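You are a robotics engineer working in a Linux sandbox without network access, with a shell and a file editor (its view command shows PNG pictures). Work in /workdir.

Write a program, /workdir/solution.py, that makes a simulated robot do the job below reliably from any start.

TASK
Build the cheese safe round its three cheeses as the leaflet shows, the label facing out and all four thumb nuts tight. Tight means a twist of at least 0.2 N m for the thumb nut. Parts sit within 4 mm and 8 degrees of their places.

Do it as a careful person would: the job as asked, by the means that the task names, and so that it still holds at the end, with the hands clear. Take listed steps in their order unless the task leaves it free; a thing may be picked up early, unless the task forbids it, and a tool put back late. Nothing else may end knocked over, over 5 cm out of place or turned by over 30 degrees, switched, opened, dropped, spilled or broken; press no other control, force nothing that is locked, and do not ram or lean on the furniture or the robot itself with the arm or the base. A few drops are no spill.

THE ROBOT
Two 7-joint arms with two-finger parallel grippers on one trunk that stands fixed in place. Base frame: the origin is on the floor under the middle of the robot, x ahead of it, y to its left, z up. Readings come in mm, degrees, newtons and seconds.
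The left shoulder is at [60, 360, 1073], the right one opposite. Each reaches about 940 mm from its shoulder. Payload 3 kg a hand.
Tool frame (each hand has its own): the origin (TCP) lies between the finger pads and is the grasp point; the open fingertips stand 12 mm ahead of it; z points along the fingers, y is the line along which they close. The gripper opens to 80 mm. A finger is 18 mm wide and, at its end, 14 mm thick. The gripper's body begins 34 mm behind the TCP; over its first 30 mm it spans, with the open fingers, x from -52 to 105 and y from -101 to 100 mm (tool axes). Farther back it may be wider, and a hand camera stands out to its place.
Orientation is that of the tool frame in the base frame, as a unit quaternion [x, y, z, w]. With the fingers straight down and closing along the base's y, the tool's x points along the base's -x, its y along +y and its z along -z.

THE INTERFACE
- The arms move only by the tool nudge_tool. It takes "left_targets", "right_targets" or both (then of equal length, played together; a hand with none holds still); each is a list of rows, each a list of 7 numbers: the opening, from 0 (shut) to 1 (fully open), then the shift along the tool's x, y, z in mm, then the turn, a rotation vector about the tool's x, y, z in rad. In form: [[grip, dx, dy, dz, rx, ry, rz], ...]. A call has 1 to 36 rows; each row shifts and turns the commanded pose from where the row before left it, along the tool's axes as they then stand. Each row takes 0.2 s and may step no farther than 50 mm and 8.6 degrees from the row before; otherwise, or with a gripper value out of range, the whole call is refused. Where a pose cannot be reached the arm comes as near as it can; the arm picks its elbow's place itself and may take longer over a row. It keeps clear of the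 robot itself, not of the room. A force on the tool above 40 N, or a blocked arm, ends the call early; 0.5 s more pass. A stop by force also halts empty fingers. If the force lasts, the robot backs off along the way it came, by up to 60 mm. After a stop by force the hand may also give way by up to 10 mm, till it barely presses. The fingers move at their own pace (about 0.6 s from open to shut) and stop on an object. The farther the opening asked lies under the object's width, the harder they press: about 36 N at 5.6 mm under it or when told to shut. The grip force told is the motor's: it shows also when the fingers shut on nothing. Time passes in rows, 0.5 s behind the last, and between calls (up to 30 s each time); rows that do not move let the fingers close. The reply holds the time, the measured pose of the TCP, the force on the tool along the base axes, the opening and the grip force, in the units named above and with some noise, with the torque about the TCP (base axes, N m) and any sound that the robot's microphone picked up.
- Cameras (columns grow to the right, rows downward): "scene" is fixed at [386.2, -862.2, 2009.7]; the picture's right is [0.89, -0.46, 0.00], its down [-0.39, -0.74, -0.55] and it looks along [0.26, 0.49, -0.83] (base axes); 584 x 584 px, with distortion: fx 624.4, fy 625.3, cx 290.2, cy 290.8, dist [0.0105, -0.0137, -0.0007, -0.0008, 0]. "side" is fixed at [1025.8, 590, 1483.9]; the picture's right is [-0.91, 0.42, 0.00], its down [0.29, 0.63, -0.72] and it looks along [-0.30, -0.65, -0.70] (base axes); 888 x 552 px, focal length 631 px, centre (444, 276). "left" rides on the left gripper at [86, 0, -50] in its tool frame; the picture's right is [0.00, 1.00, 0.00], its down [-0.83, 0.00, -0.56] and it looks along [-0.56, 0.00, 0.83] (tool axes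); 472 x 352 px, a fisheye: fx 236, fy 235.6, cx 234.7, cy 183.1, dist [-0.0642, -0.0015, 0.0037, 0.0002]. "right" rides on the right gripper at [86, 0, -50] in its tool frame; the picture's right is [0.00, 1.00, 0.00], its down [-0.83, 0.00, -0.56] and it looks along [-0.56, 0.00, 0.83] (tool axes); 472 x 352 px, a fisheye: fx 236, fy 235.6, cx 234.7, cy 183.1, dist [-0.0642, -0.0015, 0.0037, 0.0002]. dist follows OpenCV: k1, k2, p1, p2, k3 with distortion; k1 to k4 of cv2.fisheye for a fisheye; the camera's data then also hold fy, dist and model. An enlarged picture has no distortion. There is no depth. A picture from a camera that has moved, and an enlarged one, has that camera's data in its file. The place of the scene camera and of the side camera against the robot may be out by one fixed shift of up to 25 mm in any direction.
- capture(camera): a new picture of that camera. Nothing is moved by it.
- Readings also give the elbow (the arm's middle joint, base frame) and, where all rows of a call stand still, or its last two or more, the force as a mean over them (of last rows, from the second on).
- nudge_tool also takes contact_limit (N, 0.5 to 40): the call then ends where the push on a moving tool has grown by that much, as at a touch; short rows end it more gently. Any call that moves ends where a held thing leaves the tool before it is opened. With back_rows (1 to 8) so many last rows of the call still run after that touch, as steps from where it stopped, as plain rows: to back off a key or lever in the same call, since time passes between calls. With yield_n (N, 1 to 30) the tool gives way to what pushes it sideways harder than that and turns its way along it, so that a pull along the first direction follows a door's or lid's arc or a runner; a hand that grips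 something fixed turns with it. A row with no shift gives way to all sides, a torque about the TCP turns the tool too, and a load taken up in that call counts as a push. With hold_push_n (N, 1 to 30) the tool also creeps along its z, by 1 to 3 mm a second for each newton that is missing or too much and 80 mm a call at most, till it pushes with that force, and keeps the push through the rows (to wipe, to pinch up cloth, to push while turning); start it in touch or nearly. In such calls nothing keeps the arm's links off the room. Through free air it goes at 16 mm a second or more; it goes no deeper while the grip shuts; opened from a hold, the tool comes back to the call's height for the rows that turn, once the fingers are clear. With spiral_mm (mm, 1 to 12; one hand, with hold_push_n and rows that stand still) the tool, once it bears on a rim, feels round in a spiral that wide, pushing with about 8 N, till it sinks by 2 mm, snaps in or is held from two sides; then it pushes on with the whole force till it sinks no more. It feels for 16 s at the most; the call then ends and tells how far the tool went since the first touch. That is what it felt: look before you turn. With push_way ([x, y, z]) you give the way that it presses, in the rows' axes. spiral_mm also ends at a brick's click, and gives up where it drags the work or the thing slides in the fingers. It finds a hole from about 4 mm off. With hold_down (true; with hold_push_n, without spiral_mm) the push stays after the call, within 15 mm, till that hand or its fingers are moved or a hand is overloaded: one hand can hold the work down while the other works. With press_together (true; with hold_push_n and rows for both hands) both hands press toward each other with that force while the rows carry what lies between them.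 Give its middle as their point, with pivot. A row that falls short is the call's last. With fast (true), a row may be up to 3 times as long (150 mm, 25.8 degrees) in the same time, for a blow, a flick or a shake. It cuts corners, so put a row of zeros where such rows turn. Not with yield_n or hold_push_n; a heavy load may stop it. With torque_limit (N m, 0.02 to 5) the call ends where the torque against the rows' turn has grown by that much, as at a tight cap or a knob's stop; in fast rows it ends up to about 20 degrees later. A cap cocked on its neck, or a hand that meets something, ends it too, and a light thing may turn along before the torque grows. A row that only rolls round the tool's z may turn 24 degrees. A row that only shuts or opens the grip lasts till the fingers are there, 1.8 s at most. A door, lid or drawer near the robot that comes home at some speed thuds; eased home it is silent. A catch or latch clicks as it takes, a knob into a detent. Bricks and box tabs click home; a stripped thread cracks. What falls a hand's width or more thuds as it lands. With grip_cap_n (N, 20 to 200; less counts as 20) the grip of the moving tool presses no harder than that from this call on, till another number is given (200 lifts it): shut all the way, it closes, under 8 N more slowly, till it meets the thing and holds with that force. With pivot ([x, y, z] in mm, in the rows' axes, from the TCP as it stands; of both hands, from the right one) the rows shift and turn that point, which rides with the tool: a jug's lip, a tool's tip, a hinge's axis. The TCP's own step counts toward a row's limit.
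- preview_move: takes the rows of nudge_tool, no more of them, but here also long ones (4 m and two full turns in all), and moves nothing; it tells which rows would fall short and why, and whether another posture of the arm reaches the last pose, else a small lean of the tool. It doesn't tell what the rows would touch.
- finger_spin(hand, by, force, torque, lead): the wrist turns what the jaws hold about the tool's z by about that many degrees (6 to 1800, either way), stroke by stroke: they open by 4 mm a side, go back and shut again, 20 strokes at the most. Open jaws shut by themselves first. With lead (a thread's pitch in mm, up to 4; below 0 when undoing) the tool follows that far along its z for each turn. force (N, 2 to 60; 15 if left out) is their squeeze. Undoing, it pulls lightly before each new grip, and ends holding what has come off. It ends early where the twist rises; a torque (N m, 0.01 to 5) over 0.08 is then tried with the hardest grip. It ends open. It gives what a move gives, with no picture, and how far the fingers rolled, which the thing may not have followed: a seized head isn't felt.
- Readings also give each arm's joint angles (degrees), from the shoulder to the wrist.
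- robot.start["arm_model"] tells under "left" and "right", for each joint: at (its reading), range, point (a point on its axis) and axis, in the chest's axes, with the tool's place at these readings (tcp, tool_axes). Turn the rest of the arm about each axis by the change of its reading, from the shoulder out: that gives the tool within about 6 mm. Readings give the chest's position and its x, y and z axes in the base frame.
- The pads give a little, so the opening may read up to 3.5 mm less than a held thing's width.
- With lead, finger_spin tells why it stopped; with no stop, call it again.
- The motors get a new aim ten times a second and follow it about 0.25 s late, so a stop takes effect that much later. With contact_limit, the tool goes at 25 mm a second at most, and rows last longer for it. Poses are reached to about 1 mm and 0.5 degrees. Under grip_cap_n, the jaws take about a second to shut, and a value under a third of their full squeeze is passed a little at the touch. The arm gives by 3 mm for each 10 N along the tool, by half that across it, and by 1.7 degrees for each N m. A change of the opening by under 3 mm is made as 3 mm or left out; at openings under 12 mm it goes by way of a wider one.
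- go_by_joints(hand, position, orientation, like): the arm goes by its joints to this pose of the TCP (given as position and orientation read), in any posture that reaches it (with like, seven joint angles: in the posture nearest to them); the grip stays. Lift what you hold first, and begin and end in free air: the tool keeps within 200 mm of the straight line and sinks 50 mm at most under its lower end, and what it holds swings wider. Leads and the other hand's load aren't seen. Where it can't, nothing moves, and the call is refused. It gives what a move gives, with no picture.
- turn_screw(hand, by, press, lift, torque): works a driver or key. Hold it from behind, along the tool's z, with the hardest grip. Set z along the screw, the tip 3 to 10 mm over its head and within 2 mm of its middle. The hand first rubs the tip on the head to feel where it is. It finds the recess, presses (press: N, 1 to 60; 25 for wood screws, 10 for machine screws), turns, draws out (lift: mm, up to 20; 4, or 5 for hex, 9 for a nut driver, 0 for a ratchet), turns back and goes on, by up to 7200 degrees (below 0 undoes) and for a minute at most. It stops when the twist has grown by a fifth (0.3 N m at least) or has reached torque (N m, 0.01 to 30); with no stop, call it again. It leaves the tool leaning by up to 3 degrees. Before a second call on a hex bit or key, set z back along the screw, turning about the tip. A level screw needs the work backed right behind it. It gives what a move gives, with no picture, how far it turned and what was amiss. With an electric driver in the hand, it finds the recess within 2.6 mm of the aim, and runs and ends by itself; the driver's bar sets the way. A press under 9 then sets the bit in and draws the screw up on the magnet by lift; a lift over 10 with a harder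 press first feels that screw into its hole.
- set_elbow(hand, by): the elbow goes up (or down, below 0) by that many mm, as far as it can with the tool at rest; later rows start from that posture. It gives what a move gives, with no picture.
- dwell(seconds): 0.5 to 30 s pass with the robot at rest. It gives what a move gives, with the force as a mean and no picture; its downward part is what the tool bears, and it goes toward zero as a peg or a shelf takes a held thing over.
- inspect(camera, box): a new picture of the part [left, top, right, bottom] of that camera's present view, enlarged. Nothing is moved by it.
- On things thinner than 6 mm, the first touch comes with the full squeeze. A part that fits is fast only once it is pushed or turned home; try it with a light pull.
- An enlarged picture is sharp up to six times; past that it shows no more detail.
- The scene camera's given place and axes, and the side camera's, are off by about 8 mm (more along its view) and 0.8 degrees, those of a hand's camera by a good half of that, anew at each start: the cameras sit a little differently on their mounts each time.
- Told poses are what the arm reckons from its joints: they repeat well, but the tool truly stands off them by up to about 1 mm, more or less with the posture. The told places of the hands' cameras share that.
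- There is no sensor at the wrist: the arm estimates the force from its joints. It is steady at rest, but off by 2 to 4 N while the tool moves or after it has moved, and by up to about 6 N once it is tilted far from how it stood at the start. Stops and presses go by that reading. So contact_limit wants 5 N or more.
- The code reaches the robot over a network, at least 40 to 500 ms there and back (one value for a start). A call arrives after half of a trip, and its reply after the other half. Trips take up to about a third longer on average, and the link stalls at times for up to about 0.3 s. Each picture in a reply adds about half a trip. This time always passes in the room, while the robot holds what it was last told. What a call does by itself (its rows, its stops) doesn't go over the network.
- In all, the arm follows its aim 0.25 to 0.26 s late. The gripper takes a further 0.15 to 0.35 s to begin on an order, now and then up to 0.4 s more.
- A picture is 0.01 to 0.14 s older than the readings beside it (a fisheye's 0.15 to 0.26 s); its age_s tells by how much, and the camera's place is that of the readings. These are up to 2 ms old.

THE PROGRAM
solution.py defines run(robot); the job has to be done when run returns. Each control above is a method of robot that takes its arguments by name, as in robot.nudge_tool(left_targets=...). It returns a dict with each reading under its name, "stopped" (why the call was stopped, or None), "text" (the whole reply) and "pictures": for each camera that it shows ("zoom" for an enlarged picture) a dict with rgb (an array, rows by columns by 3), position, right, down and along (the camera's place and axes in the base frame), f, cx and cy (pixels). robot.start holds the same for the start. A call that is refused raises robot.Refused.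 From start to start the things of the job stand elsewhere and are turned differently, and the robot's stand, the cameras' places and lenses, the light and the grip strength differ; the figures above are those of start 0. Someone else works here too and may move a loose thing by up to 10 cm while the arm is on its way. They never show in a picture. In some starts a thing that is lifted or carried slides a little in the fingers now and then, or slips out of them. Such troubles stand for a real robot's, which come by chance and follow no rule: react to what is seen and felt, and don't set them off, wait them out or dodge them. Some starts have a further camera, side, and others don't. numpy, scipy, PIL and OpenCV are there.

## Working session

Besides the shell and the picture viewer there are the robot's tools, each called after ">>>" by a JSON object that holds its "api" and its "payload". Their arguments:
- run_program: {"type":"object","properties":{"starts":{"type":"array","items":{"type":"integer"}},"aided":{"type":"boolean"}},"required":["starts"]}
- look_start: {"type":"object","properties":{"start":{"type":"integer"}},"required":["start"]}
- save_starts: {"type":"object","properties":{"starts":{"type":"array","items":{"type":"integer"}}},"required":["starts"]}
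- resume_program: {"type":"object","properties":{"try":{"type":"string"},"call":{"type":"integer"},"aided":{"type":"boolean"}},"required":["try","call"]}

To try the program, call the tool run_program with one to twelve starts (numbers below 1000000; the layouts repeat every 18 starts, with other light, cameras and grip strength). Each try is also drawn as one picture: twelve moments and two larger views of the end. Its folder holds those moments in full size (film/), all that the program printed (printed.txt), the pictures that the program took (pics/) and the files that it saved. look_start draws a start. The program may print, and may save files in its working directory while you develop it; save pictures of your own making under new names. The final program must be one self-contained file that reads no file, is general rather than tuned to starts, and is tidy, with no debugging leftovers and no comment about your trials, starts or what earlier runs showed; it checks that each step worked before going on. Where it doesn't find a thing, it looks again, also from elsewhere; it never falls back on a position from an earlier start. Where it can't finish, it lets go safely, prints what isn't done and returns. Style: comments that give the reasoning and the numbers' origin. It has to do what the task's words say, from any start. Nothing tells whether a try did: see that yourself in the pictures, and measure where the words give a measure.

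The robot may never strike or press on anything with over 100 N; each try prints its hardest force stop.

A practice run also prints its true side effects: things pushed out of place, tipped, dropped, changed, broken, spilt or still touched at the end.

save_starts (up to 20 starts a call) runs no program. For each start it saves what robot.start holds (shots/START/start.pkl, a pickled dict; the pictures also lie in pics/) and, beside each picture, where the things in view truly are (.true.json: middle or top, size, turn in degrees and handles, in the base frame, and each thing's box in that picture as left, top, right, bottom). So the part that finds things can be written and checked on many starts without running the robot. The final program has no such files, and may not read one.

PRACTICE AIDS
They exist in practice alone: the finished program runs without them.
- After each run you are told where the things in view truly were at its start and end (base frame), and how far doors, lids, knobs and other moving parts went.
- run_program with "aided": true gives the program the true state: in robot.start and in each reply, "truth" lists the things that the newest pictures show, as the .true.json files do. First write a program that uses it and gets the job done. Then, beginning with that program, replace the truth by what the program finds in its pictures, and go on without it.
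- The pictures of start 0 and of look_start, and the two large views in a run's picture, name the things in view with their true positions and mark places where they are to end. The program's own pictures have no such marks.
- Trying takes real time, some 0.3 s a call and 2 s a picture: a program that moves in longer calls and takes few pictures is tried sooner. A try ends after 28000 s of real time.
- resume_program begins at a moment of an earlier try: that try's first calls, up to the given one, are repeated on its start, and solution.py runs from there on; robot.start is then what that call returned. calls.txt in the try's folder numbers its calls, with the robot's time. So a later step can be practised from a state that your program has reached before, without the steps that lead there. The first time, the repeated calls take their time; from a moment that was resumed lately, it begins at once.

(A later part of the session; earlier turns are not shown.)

>>> {"api": "run_program", "payload": {"starts": [50,52,34,43,33,35,53,54,55,56,57,58]}}

```text
start 50: the program ran to its end; ended at 837 s after 480 calls; force stops 0; side effects: none; picture: runs/021_start50/film.png
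truly, at the start (base frame, mm): cheese safe base middle [820.0, -143.0, 823.0], turned -92.0 degrees; grooved post middle [666.0, 130.0, 805.0], turned -95.0 degrees; grooved post middle [664.0, 189.0, 805.0], turned 103.0 degrees; grooved post middle [612.0, 206.0, 805.0], turned -11.0 degrees; grooved post middle [661.0, 259.0, 805.0], turned -165.0 degrees; slatted rack middle [640.0, -443.0, 754.0], turned -98.0 degrees; goat cheese middle [642.0, -210.0, 763.0], turned -91.0 degrees; ashed cheese middle [641.0, -285.0, 772.0], turned -91.0 degrees; washed cheese middle [643.0, -135.0, 766.0], turned -91.0 degrees; long gauze panel middle [768.0, 189.0, 810.0], turned 35.0 degrees; short gauze panel middle [799.0, 147.0, 810.0], turned 35.0 degrees; short gauze panel middle [829.0, 104.0, 810.0], turned 35.0 degrees; labelled gauze panel middle [862.0, 57.0, 810.0], turned 35.0 degrees; cheese safe roof middle [819.0, -413.0, 757.0], turned -86.0 degrees; thumb nut middle [589.0, -9.0, 749.0], turned -83.0 degrees; thumb nut middle [596.0, 105.0, 749.0], turned -124.0 degrees
truly, at the end (base frame, mm): cheese safe base middle [671.0, -464.0, 823.0], turned -94.0 degrees; grooved post middle [735.0, -564.0, 819.0], turned 86.0 degrees; grooved post middle [594.0, -555.0, 819.0], turned -4.0 degrees; grooved post middle [747.0, -374.0, 819.0], turned 175.0 degrees; grooved post middle [607.0, -365.0, 819.0], turned -94.0 degrees; slatted rack middle [670.0, -465.0, 768.0], turned -94.0 degrees; goat cheese middle [675.0, -414.0, 780.0], turned -94.0 degrees; ashed cheese middle [671.0, -464.0, 789.0], turned -93.0 degrees; washed cheese middle [668.0, -518.0, 783.0], turned -93.0 degrees; long gauze panel middle [741.0, -469.0, 822.0], turned -94.0 degrees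; short gauze panel middle [663.0, -559.0, 822.0], turned 176.0 degrees; short gauze panel middle [676.0, -370.0, 822.0], turned 177.0 degrees; labelled gauze panel middle [594.0, -460.0, 822.0], turned -94.0 degrees; cheese safe roof middle [670.0, -465.0, 901.0], turned -94.0 degrees; thumb nut middle [735.0, -563.0, 908.0], turned 142.0 degrees; thumb nut middle [608.0, -365.0, 908.0], turned 127.0 degrees
0 look round 24; 1 clear the roof out of the way 37; 2 bring the base within reach 0; 3 rack 23; 4 slide the base to the work place 18; 5 goat cheese 22; 6 ashed cheese 22; 7 washed cheese 24; 8 post 1 45; 9 post 2 49; 10 post 3 62; 11 post 4 60; 12 long panel 69; 13 short panel 66; 14 short panel 64; 15 labelled panel 61; 16 roof 34; 17 nut 1 35; 18 nut 2 35; 19 nut 3 37; 20 nut 4 45; DONE 837

start 52: the program ran to its end; ended at 716 s after 441 calls; force stops 0; side effects: none; picture: runs/021_start52/film.png
truly, at the start (base frame, mm): cheese safe base middle [804.0, -59.0, 823.0], turned -94.0 degrees; grooved post middle [667.0, 111.0, 805.0], turned -108.0 degrees; grooved post middle [589.0, 186.0, 805.0], turned 92.0 degrees; grooved post middle [631.0, 231.0, 805.0], turned 9.0 degrees; grooved post middle [728.0, 277.0, 805.0], turned 179.0 degrees; slatted rack middle [695.0, -462.0, 754.0], turned -89.0 degrees; goat cheese middle [625.0, -179.0, 763.0], turned -87.0 degrees; ashed cheese middle [628.0, -254.0, 772.0], turned -87.0 degrees; washed cheese middle [621.0, -104.0, 766.0], turned -87.0 degrees; long gauze panel middle [889.0, 317.0, 810.0], turned -23.0 degrees; short gauze panel middle [869.0, 269.0, 810.0], turned -23.0 degrees; short gauze panel middle [848.0, 221.0, 810.0], turned -23.0 degrees; labelled gauze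 panel middle [826.0, 168.0, 810.0], turned -23.0 degrees; cheese safe roof middle [859.0, -368.0, 757.0], turned -95.0 degrees; thumb nut middle [609.0, -15.0, 749.0], turned -71.0 degrees; thumb nut middle [614.0, 90.0, 749.0], turned -61.0 degrees
truly, at the end (base frame, mm): cheese safe base middle [677.0, -438.0, 823.0], turned -90.0 degrees; grooved post middle [747.0, -534.0, 819.0], turned 90.0 degrees; grooved post middle [748.0, -344.0, 819.0], turned 180.0 degrees; grooved post middle [607.0, -534.0, 819.0], turned 0.0 degrees; grooved post middle [607.0, -344.0, 819.0], turned -90.0 degrees; slatted rack middle [676.0, -439.0, 768.0], turned -90.0 degrees; goat cheese middle [678.0, -388.0, 780.0], turned -90.0 degrees; ashed cheese middle [678.0, -437.0, 789.0], turned -90.0 degrees; washed cheese middle [677.0, -492.0, 783.0], turned -90.0 degrees; long gauze panel middle [748.0, -439.0, 822.0], turned -90.0 degrees; short gauze panel middle [676.0, -344.0, 822.0], turned 180.0 degrees; short gauze panel middle [678.0, -534.0, 822.0], turned 179.0 degrees; labelled gauze panel middle [601.0, -439.0, 822.0], turned -90.0 degrees; cheese safe roof middle [677.0, -439.0, 901.0], turned -90.0 degrees; thumb nut middle [609.0, -15.0, 749.0], turned -71.0 degrees; thumb nut middle [614.0, 90.0, 749.0], turned -61.0 degrees
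0 look round 21; 1 clear the roof out of the way 35; 2 bring the base within reach 0; 3 rack 22; 4 slide the base to the work place 17; 5 goat cheese 20; 6 ashed cheese 18; 7 washed cheese 23; 8 post 1 41; 9 post 2 41; 10 post 3 56; 11 post 4 56; Starting the step again: askew (injected).
12 long panel 87; Starting the step again: askew (injected).
13 short panel 88; Starting the step again: askew (injected).
14 short panel 81; Starting the step again: askew (injected).
15 labelled panel 75; 16 roof 29; DONE 716

start 34: the program ran to its end; ended at 1093 s after 516 calls; force stops 0; side effects: none; picture: runs/021_start34/film.png
truly, at the start (base frame, mm): cheese safe base middle [804.0, -59.0, 823.0], turned -94.0 degrees; grooved post middle [667.0, 111.0, 805.0], turned -108.0 degrees; grooved post middle [589.0, 186.0, 805.0], turned 92.0 degrees; grooved post middle [631.0, 231.0, 805.0], turned 9.0 degrees; grooved post middle [728.0, 277.0, 805.0], turned 179.0 degrees; slatted rack middle [695.0, -462.0, 754.0], turned -89.0 degrees; goat cheese middle [625.0, -179.0, 763.0], turned -87.0 degrees; ashed cheese middle [628.0, -254.0, 772.0], turned -87.0 degrees; washed cheese middle [621.0, -104.0, 766.0], turned -87.0 degrees; long gauze panel middle [889.0, 317.0, 810.0], turned -23.0 degrees; short gauze panel middle [869.0, 269.0, 810.0], turned -23.0 degrees; short gauze panel middle [848.0, 221.0, 810.0], turned -23.0 degrees; labelled gauze panel middle [826.0, 168.0, 810.0], turned -23.0 degrees; cheese safe roof middle [859.0, -368.0, 757.0], turned -95.0 degrees; thumb nut middle [609.0, -15.0, 749.0], turned -71.0 degrees; thumb nut middle [614.0, 90.0, 749.0], turned -61.0 degrees
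truly, at the end (base frame, mm): cheese safe base middle [677.0, -438.0, 823.0], turned -90.0 degrees; grooved post middle [746.0, -534.0, 819.0], turned 90.0 degrees; grooved post middle [747.0, -343.0, 819.0], turned -178.0 degrees; grooved post middle [606.0, -533.0, 819.0], turned 0.0 degrees; grooved post middle [608.0, -342.0, 819.0], turned -90.0 degrees; slatted rack middle [675.0, -439.0, 768.0], turned -90.0 degrees; goat cheese middle [677.0, -386.0, 780.0], turned -91.0 degrees; ashed cheese middle [678.0, -437.0, 789.0], turned -91.0 degrees; washed cheese middle [677.0, -491.0, 783.0], turned -96.0 degrees; long gauze panel middle [748.0, -438.0, 822.0], turned -90.0 degrees; short gauze panel middle [678.0, -343.0, 822.0], turned 180.0 degrees; short gauze panel middle [675.0, -534.0, 822.0], turned 179.0 degrees; labelled gauze panel middle [602.0, -438.0, 822.0], turned -91.0 degrees; cheese safe roof middle [678.0, -438.0, 901.0], turned -90.0 degrees; thumb nut middle [609.0, -15.0, 749.0], turned -71.0 degrees; thumb nut middle [614.0, 90.0, 749.0], turned -61.0 degrees
0 look round 29; 1 clear the roof out of the way 43; 2 bring the base within reach 0; 3 rack 34; 4 slide the base to the work place 22; 5 goat cheese 26; 6 ashed cheese 25; 7 washed cheese 29; 8 post 1 45; 9 post 2 45; Starting the step again: the post has left the fingers.
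Starting the step again: stopped in row 13 (right hand): the held thing left the tool; the commanded pose is now the measured one.
10 post 3 206; 11 post 4 68; Starting the step again: askew (injected).
12 long panel 118; Starting the step again: askew (injected).
13 short panel 112; Starting the step again: askew (injected).
Starting the step again: stopped in row 15 (right hand): the held thing left the tool; the commanded pose is now the measured one.
14 short panel 148; Starting the step again: askew (injected).
15 labelled panel 98; 16 roof 38; DONE 1092

start 43: the program ran to its end; ended at 1752 s after 688 calls; force stops 0; side effects: safe side on the floor; picture: runs/021_start43/film.png
truly, at the start (base frame, mm): cheese safe base middle [831.0, -126.0, 823.0], turned -101.0 degrees; grooved post middle [713.0, 174.0, 805.0], turned -86.0 degrees; grooved post middle [649.0, 151.0, 805.0], turned 59.0 degrees; grooved post middle [591.0, 162.0, 805.0], turned 6.0 degrees; grooved post middle [643.0, 203.0, 805.0], turned -177.0 degrees; slatted rack middle [643.0, -426.0, 754.0], turned -103.0 degrees; goat cheese middle [638.0, -188.0, 763.0], turned -96.0 degrees; ashed cheese middle [630.0, -262.0, 772.0], turned -96.0 degrees; washed cheese middle [645.0, -113.0, 766.0], turned -96.0 degrees; long gauze panel middle [804.0, 275.0, 810.0], turned 0.0 degrees; short gauze panel middle [804.0, 223.0, 810.0], turned 0.0 degrees; short gauze panel middle [804.0, 171.0, 810.0], turned 0.0 degrees; labelled gauze panel middle [804.0, 114.0, 810.0], turned 0.0 degrees; cheese safe roof middle [837.0, -430.0, 757.0], turned -89.0 degrees; thumb nut middle [585.0, -22.0, 749.0], turned -75.0 degrees; thumb nut middle [595.0, 83.0, 749.0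], turned -104.0 degrees
truly, at the end (base frame, mm): cheese safe base middle [674.0, -444.0, 823.0], turned -91.0 degrees; grooved post middle [602.0, -537.0, 819.0], turned -1.0 degrees; grooved post middle [742.0, -542.0, 819.0], turned 89.0 degrees; grooved post middle [747.0, -352.0, 819.0], turned 179.0 degrees; grooved post middle [606.0, -348.0, 819.0], turned -91.0 degrees; slatted rack middle [673.0, -446.0, 768.0], turned -91.0 degrees; goat cheese middle [676.0, -394.0, 780.0], turned -92.0 degrees; ashed cheese middle [676.0, -444.0, 789.0], turned -92.0 degrees; washed cheese middle [673.0, -498.0, 783.0], turned -91.0 degrees; long gauze panel middle [745.0, -446.0, 822.0], turned 88.0 degrees; short gauze panel middle [672.0, -540.0, 822.0], turned -2.0 degrees; short gauze panel middle [427.0, -50.0, 3.0], turned -10.0 degrees; labelled gauze panel middle [804.0, 114.0, 810.0], turned 0.0 degrees; cheese safe roof middle [681.0, -692.0, 757.0], turned 180.0 degrees; thumb nut middle [760.0, -221.0, 749.0], turned -90.0 degrees; thumb nut middle [800.0, -280.0, 749.0], turned -89.0 degrees
0 look round 26; 1 clear the roof out of the way 40; 2 bring the base within reach 0; 3 rack 26; 4 slide the base to the work place 19; 5 goat cheese 25; 6 ashed cheese 22; 7 washed cheese 25; 8 post 1 39; 9 post 2 39; 10 post 3 70; 11 post 4 64; Starting the step again: the held thing left the tool (injected).
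12 long panel 403; Starting the step again: the held thing left the tool (injected).
Starting the step again: the right arm ended 6 mm and 0 degrees off its aim.
13 short panel 559; Starting the step again: the held thing left the tool (injected).

FAILED short panel Failure('the short panel is not to be found')

start 33: the program ran to its end; ended at 1342 s after 617 calls; force stops 0; side effects: none; picture: runs/021_start33/film.png
truly, at the start (base frame, mm): cheese safe base middle [837.0, -112.0, 823.0], turned -75.0 degrees; grooved post middle [676.0, 63.0, 805.0], turned -108.0 degrees; grooved post middle [622.0, 140.0, 805.0], turned 91.0 degrees; grooved post middle [597.0, 214.0, 805.0], turned -22.0 degrees; grooved post middle [596.0, 272.0, 805.0], turned -176.0 degrees; slatted rack middle [642.0, -468.0, 754.0], turned -75.0 degrees; goat cheese middle [626.0, -170.0, 763.0], turned -91.0 degrees; ashed cheese middle [625.0, -245.0, 772.0], turned -91.0 degrees; washed cheese middle [627.0, -95.0, 766.0], turned -91.0 degrees; long gauze panel middle [858.0, 298.0, 810.0], turned -23.0 degrees; short gauze panel middle [838.0, 250.0, 810.0], turned -23.0 degrees; short gauze panel middle [818.0, 202.0, 810.0], turned -23.0 degrees; labelled gauze panel middle [795.0, 149.0, 810.0], turned -23.0 degrees; cheese safe roof middle [854.0, -431.0, 757.0], turned -86.0 degrees; thumb nut middle [627.0, -3.0, 749.0], turned -82.0 degrees; thumb nut middle [728.0, 61.0, 749.0], turned -65.0 degrees
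truly, at the end (base frame, mm): cheese safe base middle [681.0, -441.0, 823.0], turned -94.0 degrees; grooved post middle [744.0, -541.0, 819.0], turned 86.0 degrees; grooved post middle [757.0, -351.0, 819.0], turned 174.0 degrees; grooved post middle [604.0, -532.0, 819.0], turned -4.0 degrees; grooved post middle [617.0, -341.0, 819.0], turned -95.0 degrees; slatted rack middle [680.0, -442.0, 768.0], turned -94.0 degrees; goat cheese middle [685.0, -389.0, 780.0], turned -94.0 degrees; ashed cheese middle [681.0, -441.0, 789.0], turned -94.0 degrees; washed cheese middle [677.0, -494.0, 783.0], turned -94.0 degrees; long gauze panel middle [750.0, -447.0, 822.0], turned -94.0 degrees; short gauze panel middle [686.0, -346.0, 822.0], turned 176.0 degrees; short gauze panel middle [673.0, -536.0, 822.0], turned 177.0 degrees; labelled gauze panel middle [604.0, -438.0, 822.0], turned -94.0 degrees; cheese safe roof middle [680.0, -691.0, 757.0], turned 180.0 degrees; thumb nut middle [801.0, -261.0, 749.0], turned -128.0 degrees; thumb nut middle [721.0, -251.0, 749.0], turned -79.0 degrees
0 look round 26; 1 clear the roof out of the way 44; 2 bring the base within reach 22; 3 rack 29; 4 slide the base to the work place 19; 5 goat cheese 23; Starting the step again: the ashed cheese doesn't sit right.
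6 ashed cheese 50; 7 washed cheese 25; 8 post 1 40; 9 post 2 44; 10 post 3 39; 11 post 4 66; Starting the step again: the held thing left the tool (injected).
12 long panel 312; Starting the step again: the short panel hangs askew in the fingers.
13 short panel 99; Starting the step again: the held thing left the tool (injected).
14 short panel 429; 15 labelled panel 70; DONE 1342

start 35: the program ran to its end; ended at 1736 s after 793 calls; force stops 2, the hardest at 40 N; side effects: none; picture: runs/021_start35/film.png
truly, at the start (base frame, mm): cheese safe base middle [837.0, -76.0, 823.0], turned -82.0 degrees; grooved post middle [616.0, 42.0, 805.0], turned -91.0 degrees; grooved post middle [630.0, 173.0, 805.0], turned 79.0 degrees; grooved post middle [677.0, 172.0, 805.0], turned 26.0 degrees; grooved post middle [686.0, 273.0, 805.0], turned -163.0 degrees; slatted rack middle [644.0, -438.0, 754.0], turned -78.0 degrees; goat cheese middle [639.0, -208.0, 763.0], turned -85.0 degrees; ashed cheese middle [646.0, -283.0, 772.0], turned -85.0 degrees; washed cheese middle [632.0, -134.0, 766.0], turned -85.0 degrees; long gauze panel middle [864.0, 318.0, 810.0], turned -21.0 degrees; short gauze panel middle [845.0, 269.0, 810.0], turned -21.0 degrees; short gauze panel middle [827.0, 221.0, 810.0], turned -21.0 degrees; labelled gauze panel middle [806.0, 167.0, 810.0], turned -21.0 degrees; cheese safe roof middle [866.0, -411.0, 757.0], turned -83.0 degrees; thumb nut middle [620.0, 87.0, 749.0], turned -99.0 degrees; thumb nut middle [619.0, -5.0, 749.0], turned -120.0 degrees
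truly, at the end (base frame, mm): cheese safe base middle [671.0, -455.0, 823.0], turned -92.0 degrees; grooved post middle [737.0, -553.0, 819.0], turned 88.0 degrees; grooved post middle [745.0, -363.0, 819.0], turned 178.0 degrees; grooved post middle [598.0, -548.0, 819.0], turned -3.0 degrees; grooved post middle [604.0, -357.0, 819.0], turned -92.0 degrees; slatted rack middle [670.0, -456.0, 768.0], turned -92.0 degrees; goat cheese middle [674.0, -404.0, 780.0], turned -92.0 degrees; ashed cheese middle [672.0, -456.0, 789.0], turned -93.0 degrees; washed cheese middle [670.0, -510.0, 783.0], turned -91.0 degrees; long gauze panel middle [741.0, -459.0, 822.0], turned -92.0 degrees; short gauze panel middle [675.0, -360.0, 822.0], turned 177.0 degrees; short gauze panel middle [668.0, -551.0, 822.0], turned 178.0 degrees; labelled gauze panel middle [596.0, -452.0, 822.0], turned -92.0 degrees; cheese safe roof middle [680.0, -690.0, 757.0], turned 180.0 degrees; thumb nut middle [631.0, -119.0, 757.0], turned -129.0 degrees; thumb nut middle [765.0, -259.0, 749.0], turned -169.0 degrees
0 look round 24; 1 clear the roof out of the way 40; 2 bring the base within reach 18; Starting the step again: stopped in row 6 (right hand): the held thing left the tool; the commanded pose is now the measured one.
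3 rack 75; 4 slide the base to the work place 19; 5 goat cheese 23; 6 ashed cheese 25; 7 washed cheese 28; Starting the step again: stopped in row 23 (right hand): the held thing left the tool; the commanded pose is now the measured one.
8 post 1 92; Starting the step again: stopped in row 35 (right hand): the held thing left the tool; the commanded pose is now the measured one.
9 post 2 99; 10 post 3 66; 11 post 4 63; 12 long panel 75; Starting the step again: the held thing left the tool (injected).
Starting the step again: the nut has left the fingers.
13 short panel 506; 14 short panel 72; Starting the step again: the held thing left the tool (injected).
15 labelled panel 506; DONE 1736

start 53: the program ran to its end; ended at 1489 s after 728 calls; force stops 0; side effects: none; picture: runs/021_start53/film.png
truly, at the start (base frame, mm): cheese safe base middle [837.0, -76.0, 823.0], turned -82.0 degrees; grooved post middle [616.0, 42.0, 805.0], turned -91.0 degrees; grooved post middle [630.0, 173.0, 805.0], turned 79.0 degrees; grooved post middle [677.0, 172.0, 805.0], turned 26.0 degrees; grooved post middle [686.0, 273.0, 805.0], turned -163.0 degrees; slatted rack middle [644.0, -438.0, 754.0], turned -78.0 degrees; goat cheese middle [639.0, -208.0, 763.0], turned -85.0 degrees; ashed cheese middle [646.0, -283.0, 772.0], turned -85.0 degrees; washed cheese middle [632.0, -134.0, 766.0], turned -85.0 degrees; long gauze panel middle [864.0, 318.0, 810.0], turned -21.0 degrees; short gauze panel middle [845.0, 269.0, 810.0], turned -21.0 degrees; short gauze panel middle [827.0, 221.0, 810.0], turned -21.0 degrees; labelled gauze panel middle [806.0, 167.0, 810.0], turned -21.0 degrees; cheese safe roof middle [866.0, -411.0, 757.0],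 turned -83.0 degrees; thumb nut middle [620.0, 87.0, 749.0], turned -99.0 degrees; thumb nut middle [619.0, -5.0, 749.0], turned -120.0 degrees
truly, at the end (base frame, mm): cheese safe base middle [671.0, -458.0, 823.0], turned -92.0 degrees; grooved post middle [738.0, -557.0, 819.0], turned 88.0 degrees; grooved post middle [744.0, -366.0, 819.0], turned 178.0 degrees; grooved post middle [597.0, -552.0, 819.0], turned -2.0 degrees; grooved post middle [603.0, -361.0, 819.0], turned -92.0 degrees; slatted rack middle [669.0, -460.0, 768.0], turned -92.0 degrees; goat cheese middle [673.0, -409.0, 780.0], turned -92.0 degrees; ashed cheese middle [671.0, -459.0, 789.0], turned -92.0 degrees; washed cheese middle [669.0, -513.0, 783.0], turned -92.0 degrees; long gauze panel middle [741.0, -461.0, 822.0], turned -92.0 degrees; short gauze panel middle [675.0, -364.0, 822.0], turned 178.0 degrees; short gauze panel middle [668.0, -554.0, 822.0], turned 178.0 degrees; labelled gauze panel middle [595.0, -456.0, 822.0], turned -92.0 degrees; cheese safe roof middle [671.0, -459.0, 901.0], turned -92.0 degrees; thumb nut middle [598.0, -551.0, 903.0], turned -36.0 degrees; thumb nut middle [744.0, -366.0, 903.0], turned -22.0 degrees
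0 look round 23; 1 clear the roof out of the way 41; 2 bring the base within reach 18; 3 rack 28; 4 slide the base to the work place 20; 5 goat cheese 24; 6 ashed cheese 23; 7 washed cheese 26; 8 post 1 40; 9 post 2 45; Starting the step again: stopped in row 20 (right hand): the held thing left the tool; the commanded pose is now the measured one.
10 post 3 172; 11 post 4 62; 12 long panel 77; 13 short panel 70; 14 short panel 68; Starting the step again: the labelled panel hangs askew in the fingers.
15 labelled panel 109; 16 roof 31; 17 nut 1 123; 18 nut 2 122; Starting the step again: stopped in row 7 (right hand): the held thing left the tool; the commanded pose is now the measured one.
19 nut 3 209; 20 nut 4 151; DONE 1489

start 54: the program ran to its end; ended at 1608 s after 722 calls; force stops 1, the hardest at 40 N; side effects: none; picture: runs/021_start54/film.png
truly, at the start (base frame, mm): cheese safe base middle [801.0, -130.0, 823.0], turned -88.0 degrees; grooved post middle [770.0, 196.0, 805.0], turned -58.0 degrees; grooved post middle [627.0, 131.0, 805.0], turned 57.0 degrees; grooved post middle [747.0, 125.0, 805.0], turned -6.0 degrees; grooved post middle [639.0, 236.0, 805.0], turned -154.0 degrees; slatted rack middle [616.0, -448.0, 754.0], turned -92.0 degrees; goat cheese middle [641.0, -193.0, 763.0], turned -89.0 degrees; ashed cheese middle [642.0, -268.0, 772.0], turned -89.0 degrees; washed cheese middle [639.0, -118.0, 766.0], turned -89.0 degrees; long gauze panel middle [864.0, 286.0, 810.0], turned 9.0 degrees; short gauze panel middle [872.0, 235.0, 810.0], turned 9.0 degrees; short gauze panel middle [880.0, 184.0, 810.0], turned 9.0 degrees; labelled gauze panel middle [888.0, 127.0, 810.0], turned 9.0 degrees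; cheese safe roof middle [832.0, -442.0, 757.0], turned -101.0 degrees; thumb nut middle [620.0, -21.0, 749.0], turned -112.0 degrees; thumb nut middle [599.0, 32.0, 749.0], turned -76.0 degrees
truly, at the end (base frame, mm): cheese safe base middle [691.0, -453.0, 823.0], turned -91.0 degrees; grooved post middle [620.0, -548.0, 819.0], turned -1.0 degrees; grooved post middle [761.0, -549.0, 819.0], turned 89.0 degrees; grooved post middle [762.0, -359.0, 819.0], turned 179.0 degrees; grooved post middle [622.0, -357.0, 819.0], turned -90.0 degrees; slatted rack middle [691.0, -452.0, 768.0], turned -90.0 degrees; goat cheese middle [692.0, -403.0, 780.0], turned -91.0 degrees; ashed cheese middle [692.0, -451.0, 789.0], turned -90.0 degrees; washed cheese middle [691.0, -506.0, 783.0], turned -90.0 degrees; long gauze panel middle [762.0, -455.0, 822.0], turned -90.0 degrees; short gauze panel middle [691.0, -549.0, 822.0], turned 179.0 degrees; short gauze panel middle [693.0, -358.0, 822.0], turned 179.0 degrees; labelled gauze panel middle [616.0, -453.0, 822.0], turned -91.0 degrees; cheese safe roof middle [691.0, -453.0, 901.0], turned -90.0 degrees; thumb nut middle [760.0, -549.0, 903.0], turned 54.0 degrees; thumb nut middle [622.0, -357.0, 903.0], turned 23.0 degrees
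0 look round 29; Starting the step again: the roof isn't where it was.
1 clear the roof out of the way 75; 2 bring the base within reach 0; 3 rack 28; 4 slide the base to the work place 20; 5 goat cheese 29; 6 ashed cheese 27; 7 washed cheese 27; Starting the step again: the post doesn't go into its socket.
8 post 1 158; 9 post 2 68; 10 post 3 72; 11 post 4 68; 12 long panel 80; 13 short panel 78; Starting the step again: the short panel doesn't sit in the fingers as it did.
Starting the step again: the short panel doesn't stand as it should.
14 short panel 151; 15 labelled panel 68; 16 roof 36; 17 nut 1 169; 18 nut 2 159; 19 nut 3 130; 20 nut 4 126; DONE 1607

start 55: the program ran to its end; ended at 1733 s after 769 calls; force stops 0; side effects: none; picture: runs/021_start55/film.png
truly, at the start (base frame, mm): cheese safe base middle [798.0, -55.0, 823.0], turned -90.0 degrees; grooved post middle [616.0, 107.0, 805.0], turned -80.0 degrees; grooved post middle [681.0, 173.0, 805.0], turned 122.0 degrees; grooved post middle [631.0, 244.0, 805.0], turned -39.0 degrees; grooved post middle [694.0, 360.0, 805.0], turned 169.0 degrees; slatted rack middle [645.0, -477.0, 754.0], turned -111.0 degrees; goat cheese middle [621.0, -172.0, 763.0], turned -88.0 degrees; ashed cheese middle [624.0, -247.0, 772.0], turned -88.0 degrees; washed cheese middle [618.0, -97.0, 766.0], turned -88.0 degrees; long gauze panel middle [863.0, 317.0, 810.0], turned -20.0 degrees; short gauze panel middle [845.0, 268.0, 810.0], turned -20.0 degrees; short gauze panel middle [828.0, 219.0, 810.0], turned -20.0 degrees; labelled gauze panel middle [808.0, 164.0, 810.0], turned -20.0 degrees; cheese safe roof middle [851.0, -362.0, 757.0], turned -77.0 degrees; thumb nut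 middle [596.0, -27.0, 749.0], turned -92.0 degrees; thumb nut middle [590.0, 47.0, 749.0], turned -59.0 degrees
truly, at the end (base frame, mm): cheese safe base middle [695.0, -440.0, 823.0], turned -98.0 degrees; grooved post middle [752.0, -544.0, 819.0], turned 82.0 degrees; grooved post middle [777.0, -356.0, 819.0], turned 172.0 degrees; grooved post middle [613.0, -526.0, 819.0], turned -7.0 degrees; grooved post middle [638.0, -336.0, 819.0], turned -98.0 degrees; slatted rack middle [695.0, -441.0, 768.0], turned -97.0 degrees; goat cheese middle [702.0, -387.0, 780.0], turned -150.0 degrees; ashed cheese middle [695.0, -439.0, 789.0], turned -98.0 degrees; washed cheese middle [689.0, -492.0, 783.0], turned -98.0 degrees; long gauze panel middle [764.0, -449.0, 822.0], turned -97.0 degrees; short gauze panel middle [708.0, -346.0, 822.0], turned 172.0 degrees; short gauze panel middle [684.0, -534.0, 822.0], turned 173.0 degrees; labelled gauze panel middle [619.0, -431.0, 822.0], turned -97.0 degrees; cheese safe roof middle [695.0, -441.0, 901.0], turned -98.0 degrees; thumb nut middle [752.0, -544.0, 903.0], turned -7.0 degrees; thumb nut middle [639.0, -337.0, 903.0], turned 105.0 degrees
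0 look round 24; Starting the step again: the fingers stopped at 0 mm, not on the roof.
Starting the step again: the roof isn't where it was.
1 clear the roof out of the way 92; 2 bring the base within reach 0; 3 rack 27; 4 slide the base to the work place 19; Starting the step again: stopped in row 7 (right hand): the held thing left the tool; the commanded pose is now the measured one.
Starting the step again: the goat cheese has left the fingers.
5 goat cheese 79; 6 ashed cheese 32; 7 washed cheese 28; 8 post 1 41; 9 post 2 63; 10 post 3 73; Starting the step again: stopped in row 2 (left hand): the held thing left the tool; the commanded pose is now the measured one.
11 post 4 112; 12 long panel 69; 13 short panel 74; Starting the step again: stopped in row 20 (left hand): the held thing left the tool; the commanded pose is now the measured one.
14 short panel 98; 15 labelled panel 64; 16 roof 31; Starting the step again: the nut doesn't sit right.
17 nut 1 307; 18 nut 2 156; 19 nut 3 149; 20 nut 4 187; DONE 1733

start 56: the program ran to its end; ended at 1366 s after 713 calls; force stops 0; side effects: none; picture: runs/021_start56/film.png
truly, at the start (base frame, mm): cheese safe base middle [817.0, -90.0, 823.0], turned -93.0 degrees; grooved post middle [682.0, 125.0, 805.0], turned -95.0 degrees; grooved post middle [719.0, 208.0, 805.0], turned 103.0 degrees; grooved post middle [605.0, 259.0, 805.0], turned 19.0 degrees; grooved post middle [773.0, 374.0, 805.0], turned 141.0 degrees; slatted rack middle [644.0, -400.0, 754.0], turned -90.0 degrees; goat cheese middle [621.0, -164.0, 763.0], turned -96.0 degrees; ashed cheese middle [613.0, -239.0, 772.0], turned -96.0 degrees; washed cheese middle [629.0, -90.0, 766.0], turned -96.0 degrees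; long gauze panel middle [881.0, 273.0, 810.0], turned -25.0 degrees; short gauze panel middle [859.0, 226.0, 810.0], turned -25.0 degrees; short gauze panel middle [838.0, 178.0, 810.0], turned -25.0 degrees; labelled gauze panel middle [814.0, 126.0, 810.0], turned -25.0 degrees; cheese safe roof middle [839.0, -368.0, 757.0], turned -74.0 degrees; thumb nut middle [612.0, -1.0, 749.0], turned -82.0 degrees; thumb nut middle [594.0, 101.0, 749.0], turned -92.0 degrees
truly, at the end (base frame, mm): cheese safe base middle [682.0, -429.0, 823.0], turned -95.0 degrees; grooved post middle [744.0, -529.0, 819.0], turned 85.0 degrees; grooved post middle [759.0, -339.0, 819.0], turned 175.0 degrees; grooved post middle [604.0, -518.0, 819.0], turned -4.0 degrees; grooved post middle [619.0, -328.0, 819.0], turned -95.0 degrees; slatted rack middle [681.0, -430.0, 768.0], turned -95.0 degrees; goat cheese middle [687.0, -377.0, 780.0], turned -95.0 degrees; ashed cheese middle [683.0, -427.0, 789.0], turned -95.0 degrees; washed cheese middle [678.0, -481.0, 783.0], turned -94.0 degrees; long gauze panel middle [751.0, -435.0, 822.0], turned -94.0 degrees; short gauze panel middle [689.0, -334.0, 822.0], turned 176.0 degrees; short gauze panel middle [675.0, -523.0, 822.0], turned 175.0 degrees; labelled gauze panel middle [606.0, -422.0, 822.0], turned -95.0 degrees; cheese safe roof middle [683.0, -428.0, 901.0], turned -95.0 degrees; thumb nut middle [759.0, -339.0, 903.0], turned 21.0 degrees; thumb nut middle [620.0, -328.0, 903.0], turned 76.0 degrees
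0 look round 21; 1 clear the roof out of the way 38; 2 bring the base within reach 0; Starting the step again: stopped in row 10 (right hand): the held thing left the tool; the commanded pose is now the measured one.
3 rack 63; 4 slide the base to the work place 16; 5 goat cheese 20; 6 ashed cheese 23; 7 washed cheese 21; 8 post 1 39; 9 post 2 57; Starting the step again: stopped in row 26 (right hand): the held thing left the tool; the commanded pose is now the measured one.
10 post 3 211; 11 post 4 60; 12 long panel 65; 13 short panel 63; 14 short panel 60; 15 labelled panel 54; 16 roof 28; 17 nut 1 133; 18 nut 2 111; 19 nut 3 149; 20 nut 4 124; DONE 1366

start 57: the program ran to its end; ended at 1223 s after 631 calls; force stops 0; side effects: none; picture: runs/021_start57/film.png
truly, at the start (base frame, mm): cheese safe base middle [839.0, -75.0, 823.0], turned -70.0 degrees; grooved post middle [593.0, 106.0, 805.0], turned -66.0 degrees; grooved post middle [704.0, 159.0, 805.0], turned 63.0 degrees; grooved post middle [590.0, 171.0, 805.0], turned -11.0 degrees; grooved post middle [675.0, 240.0, 805.0], turned 156.0 degrees; slatted rack middle [659.0, -440.0, 754.0], turned -94.0 degrees; goat cheese middle [619.0, -204.0, 763.0], turned -96.0 degrees; ashed cheese middle [611.0, -279.0, 772.0], turned -96.0 degrees; washed cheese middle [626.0, -130.0, 766.0], turned -96.0 degrees; long gauze panel middle [833.0, 321.0, 810.0], turned 4.0 degrees; short gauze panel middle [837.0, 269.0, 810.0], turned 4.0 degrees; short gauze panel middle [841.0, 217.0, 810.0], turned 4.0 degrees; labelled gauze panel middle [845.0, 160.0, 810.0], turned 4.0 degrees; cheese safe roof middle [851.0, -442.0, 757.0], turned -104.0 degrees; thumb nut middle [604.0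, 0.0, 749.0], turned -58.0 degrees; thumb nut middle [593.0, -51.0, 749.0], turned -67.0 degrees
truly, at the end (base frame, mm): cheese safe base middle [740.0, -392.0, 823.0], turned -94.0 degrees; grooved post middle [804.0, -491.0, 819.0], turned 86.0 degrees; grooved post middle [664.0, -484.0, 819.0], turned -3.0 degrees; grooved post middle [816.0, -302.0, 819.0], turned 174.0 degrees; grooved post middle [676.0, -293.0, 819.0], turned -94.0 degrees; slatted rack middle [739.0, -394.0, 768.0], turned -94.0 degrees; goat cheese middle [744.0, -342.0, 780.0], turned -94.0 degrees; ashed cheese middle [741.0, -391.0, 789.0], turned -94.0 degrees; washed cheese middle [737.0, -445.0, 783.0], turned -94.0 degrees; long gauze panel middle [810.0, -397.0, 822.0], turned -94.0 degrees; short gauze panel middle [734.0, -487.0, 822.0], turned 177.0 degrees; short gauze panel middle [746.0, -297.0, 822.0], turned 176.0 degrees; labelled gauze panel middle [664.0, -389.0, 822.0], turned -93.0 degrees; cheese safe roof middle [740.0, -393.0, 901.0], turned -94.0 degrees; thumb nut middle [665.0, -483.0, 903.0], turned 115.0 degrees; thumb nut middle [804.0, -492.0, 903.0], turned 32.0 degrees
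0 look round 20; 1 clear the roof out of the way 37; 2 bring the base within reach 19; 3 rack 25; 4 slide the base to the work place 16; 5 goat cheese 20; 6 ashed cheese 22; 7 washed cheese 21; 8 post 1 42; 9 post 2 43; 10 post 3 54; 11 post 4 57; 12 long panel 66; 13 short panel 62; 14 short panel 63; 15 labelled panel 55; 16 roof 30; 17 nut 1 177; 18 nut 2 126; 19 nut 3 125; 20 nut 4 137; DONE 1223

start 58: the program ran to its end; ended at 1753 s after 858 calls; force stops 0; side effects: none; picture: runs/021_start58/film.png
truly, at the start (base frame, mm): cheese safe base middle [819.0, -106.0, 823.0], turned -85.0 degrees; grooved post middle [667.0, 81.0, 805.0], turned -71.0 degrees; grooved post middle [643.0, 143.0, 805.0], turned 111.0 degrees; grooved post middle [595.0, 253.0, 805.0], turned -18.0 degrees; grooved post middle [603.0, 200.0, 805.0], turned 175.0 degrees; slatted rack middle [632.0, -469.0, 754.0], turned -81.0 degrees; goat cheese middle [655.0, -180.0, 763.0], turned -93.0 degrees; ashed cheese middle [651.0, -255.0, 772.0], turned -93.0 degrees; washed cheese middle [660.0, -105.0, 766.0], turned -93.0 degrees; long gauze panel middle [799.0, 309.0, 810.0], turned 32.0 degrees; short gauze panel middle [827.0, 265.0, 810.0], turned 32.0 degrees; short gauze panel middle [855.0, 221.0, 810.0], turned 32.0 degrees; labelled gauze panel middle [885.0, 172.0, 810.0], turned 32.0 degrees; cheese safe roof middle [845.0, -432.0, 757.0], turned -73.0 degrees; thumb nut middle [624.0, -1.0, 749.0], turned -89.0 degrees; thumb nut middle [589.0, 94.0, 749.0], turned -68.0 degrees
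truly, at the end (base frame, mm): cheese safe base middle [672.0, -447.0, 823.0], turned -92.0 degrees; grooved post middle [739.0, -545.0, 819.0], turned 86.0 degrees; grooved post middle [746.0, -355.0, 819.0], turned 175.0 degrees; grooved post middle [606.0, -349.0, 819.0], turned -2.0 degrees; grooved post middle [599.0, -540.0, 819.0], turned -2.0 degrees; slatted rack middle [671.0, -448.0, 768.0], turned -92.0 degrees; goat cheese middle [674.0, -397.0, 780.0], turned -93.0 degrees; ashed cheese middle [673.0, -446.0, 789.0], turned -93.0 degrees; washed cheese middle [671.0, -501.0, 783.0], turned -93.0 degrees; long gauze panel middle [743.0, -450.0, 822.0], turned -92.0 degrees; short gauze panel middle [670.0, -542.0, 822.0], turned 178.0 degrees; short gauze panel middle [676.0, -351.0, 822.0], turned 178.0 degrees; labelled gauze panel middle [596.0, -444.0, 822.0], turned -92.0 degrees; cheese safe roof middle [671.0, -448.0, 901.0], turned -92.0 degrees; thumb nut middle [746.0, -355.0, 903.0], turned -4.0 degrees; thumb nut middle [738.0, -545.0, 903.0], turned -4.0 degrees
0 look round 24; 1 clear the roof out of the way 42; 2 bring the base within reach 0; 3 rack 24; 4 slide the base to the work place 17; 5 goat cheese 21; 6 ashed cheese 19; 7 washed cheese 27; 8 post 1 40; 9 post 2 43; 10 post 3 45; Starting the step again: stopped in row 33 (right hand): the held thing left the tool; the commanded pose is now the measured one.
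11 post 4 177; 12 long panel 68; Starting the step again: stopped in row 11 (right hand): the held thing left the tool; the commanded pose is now the measured one.
Starting the step again: stopped in row 20 (right hand): the held thing left the tool; the commanded pose is now the measured one.
13 short panel 432; 14 short panel 66; 15 labelled panel 60; 16 roof 35; 17 nut 1 122; 18 nut 2 191; 19 nut 3 144; 20 nut 4 148; DONE 1753
```

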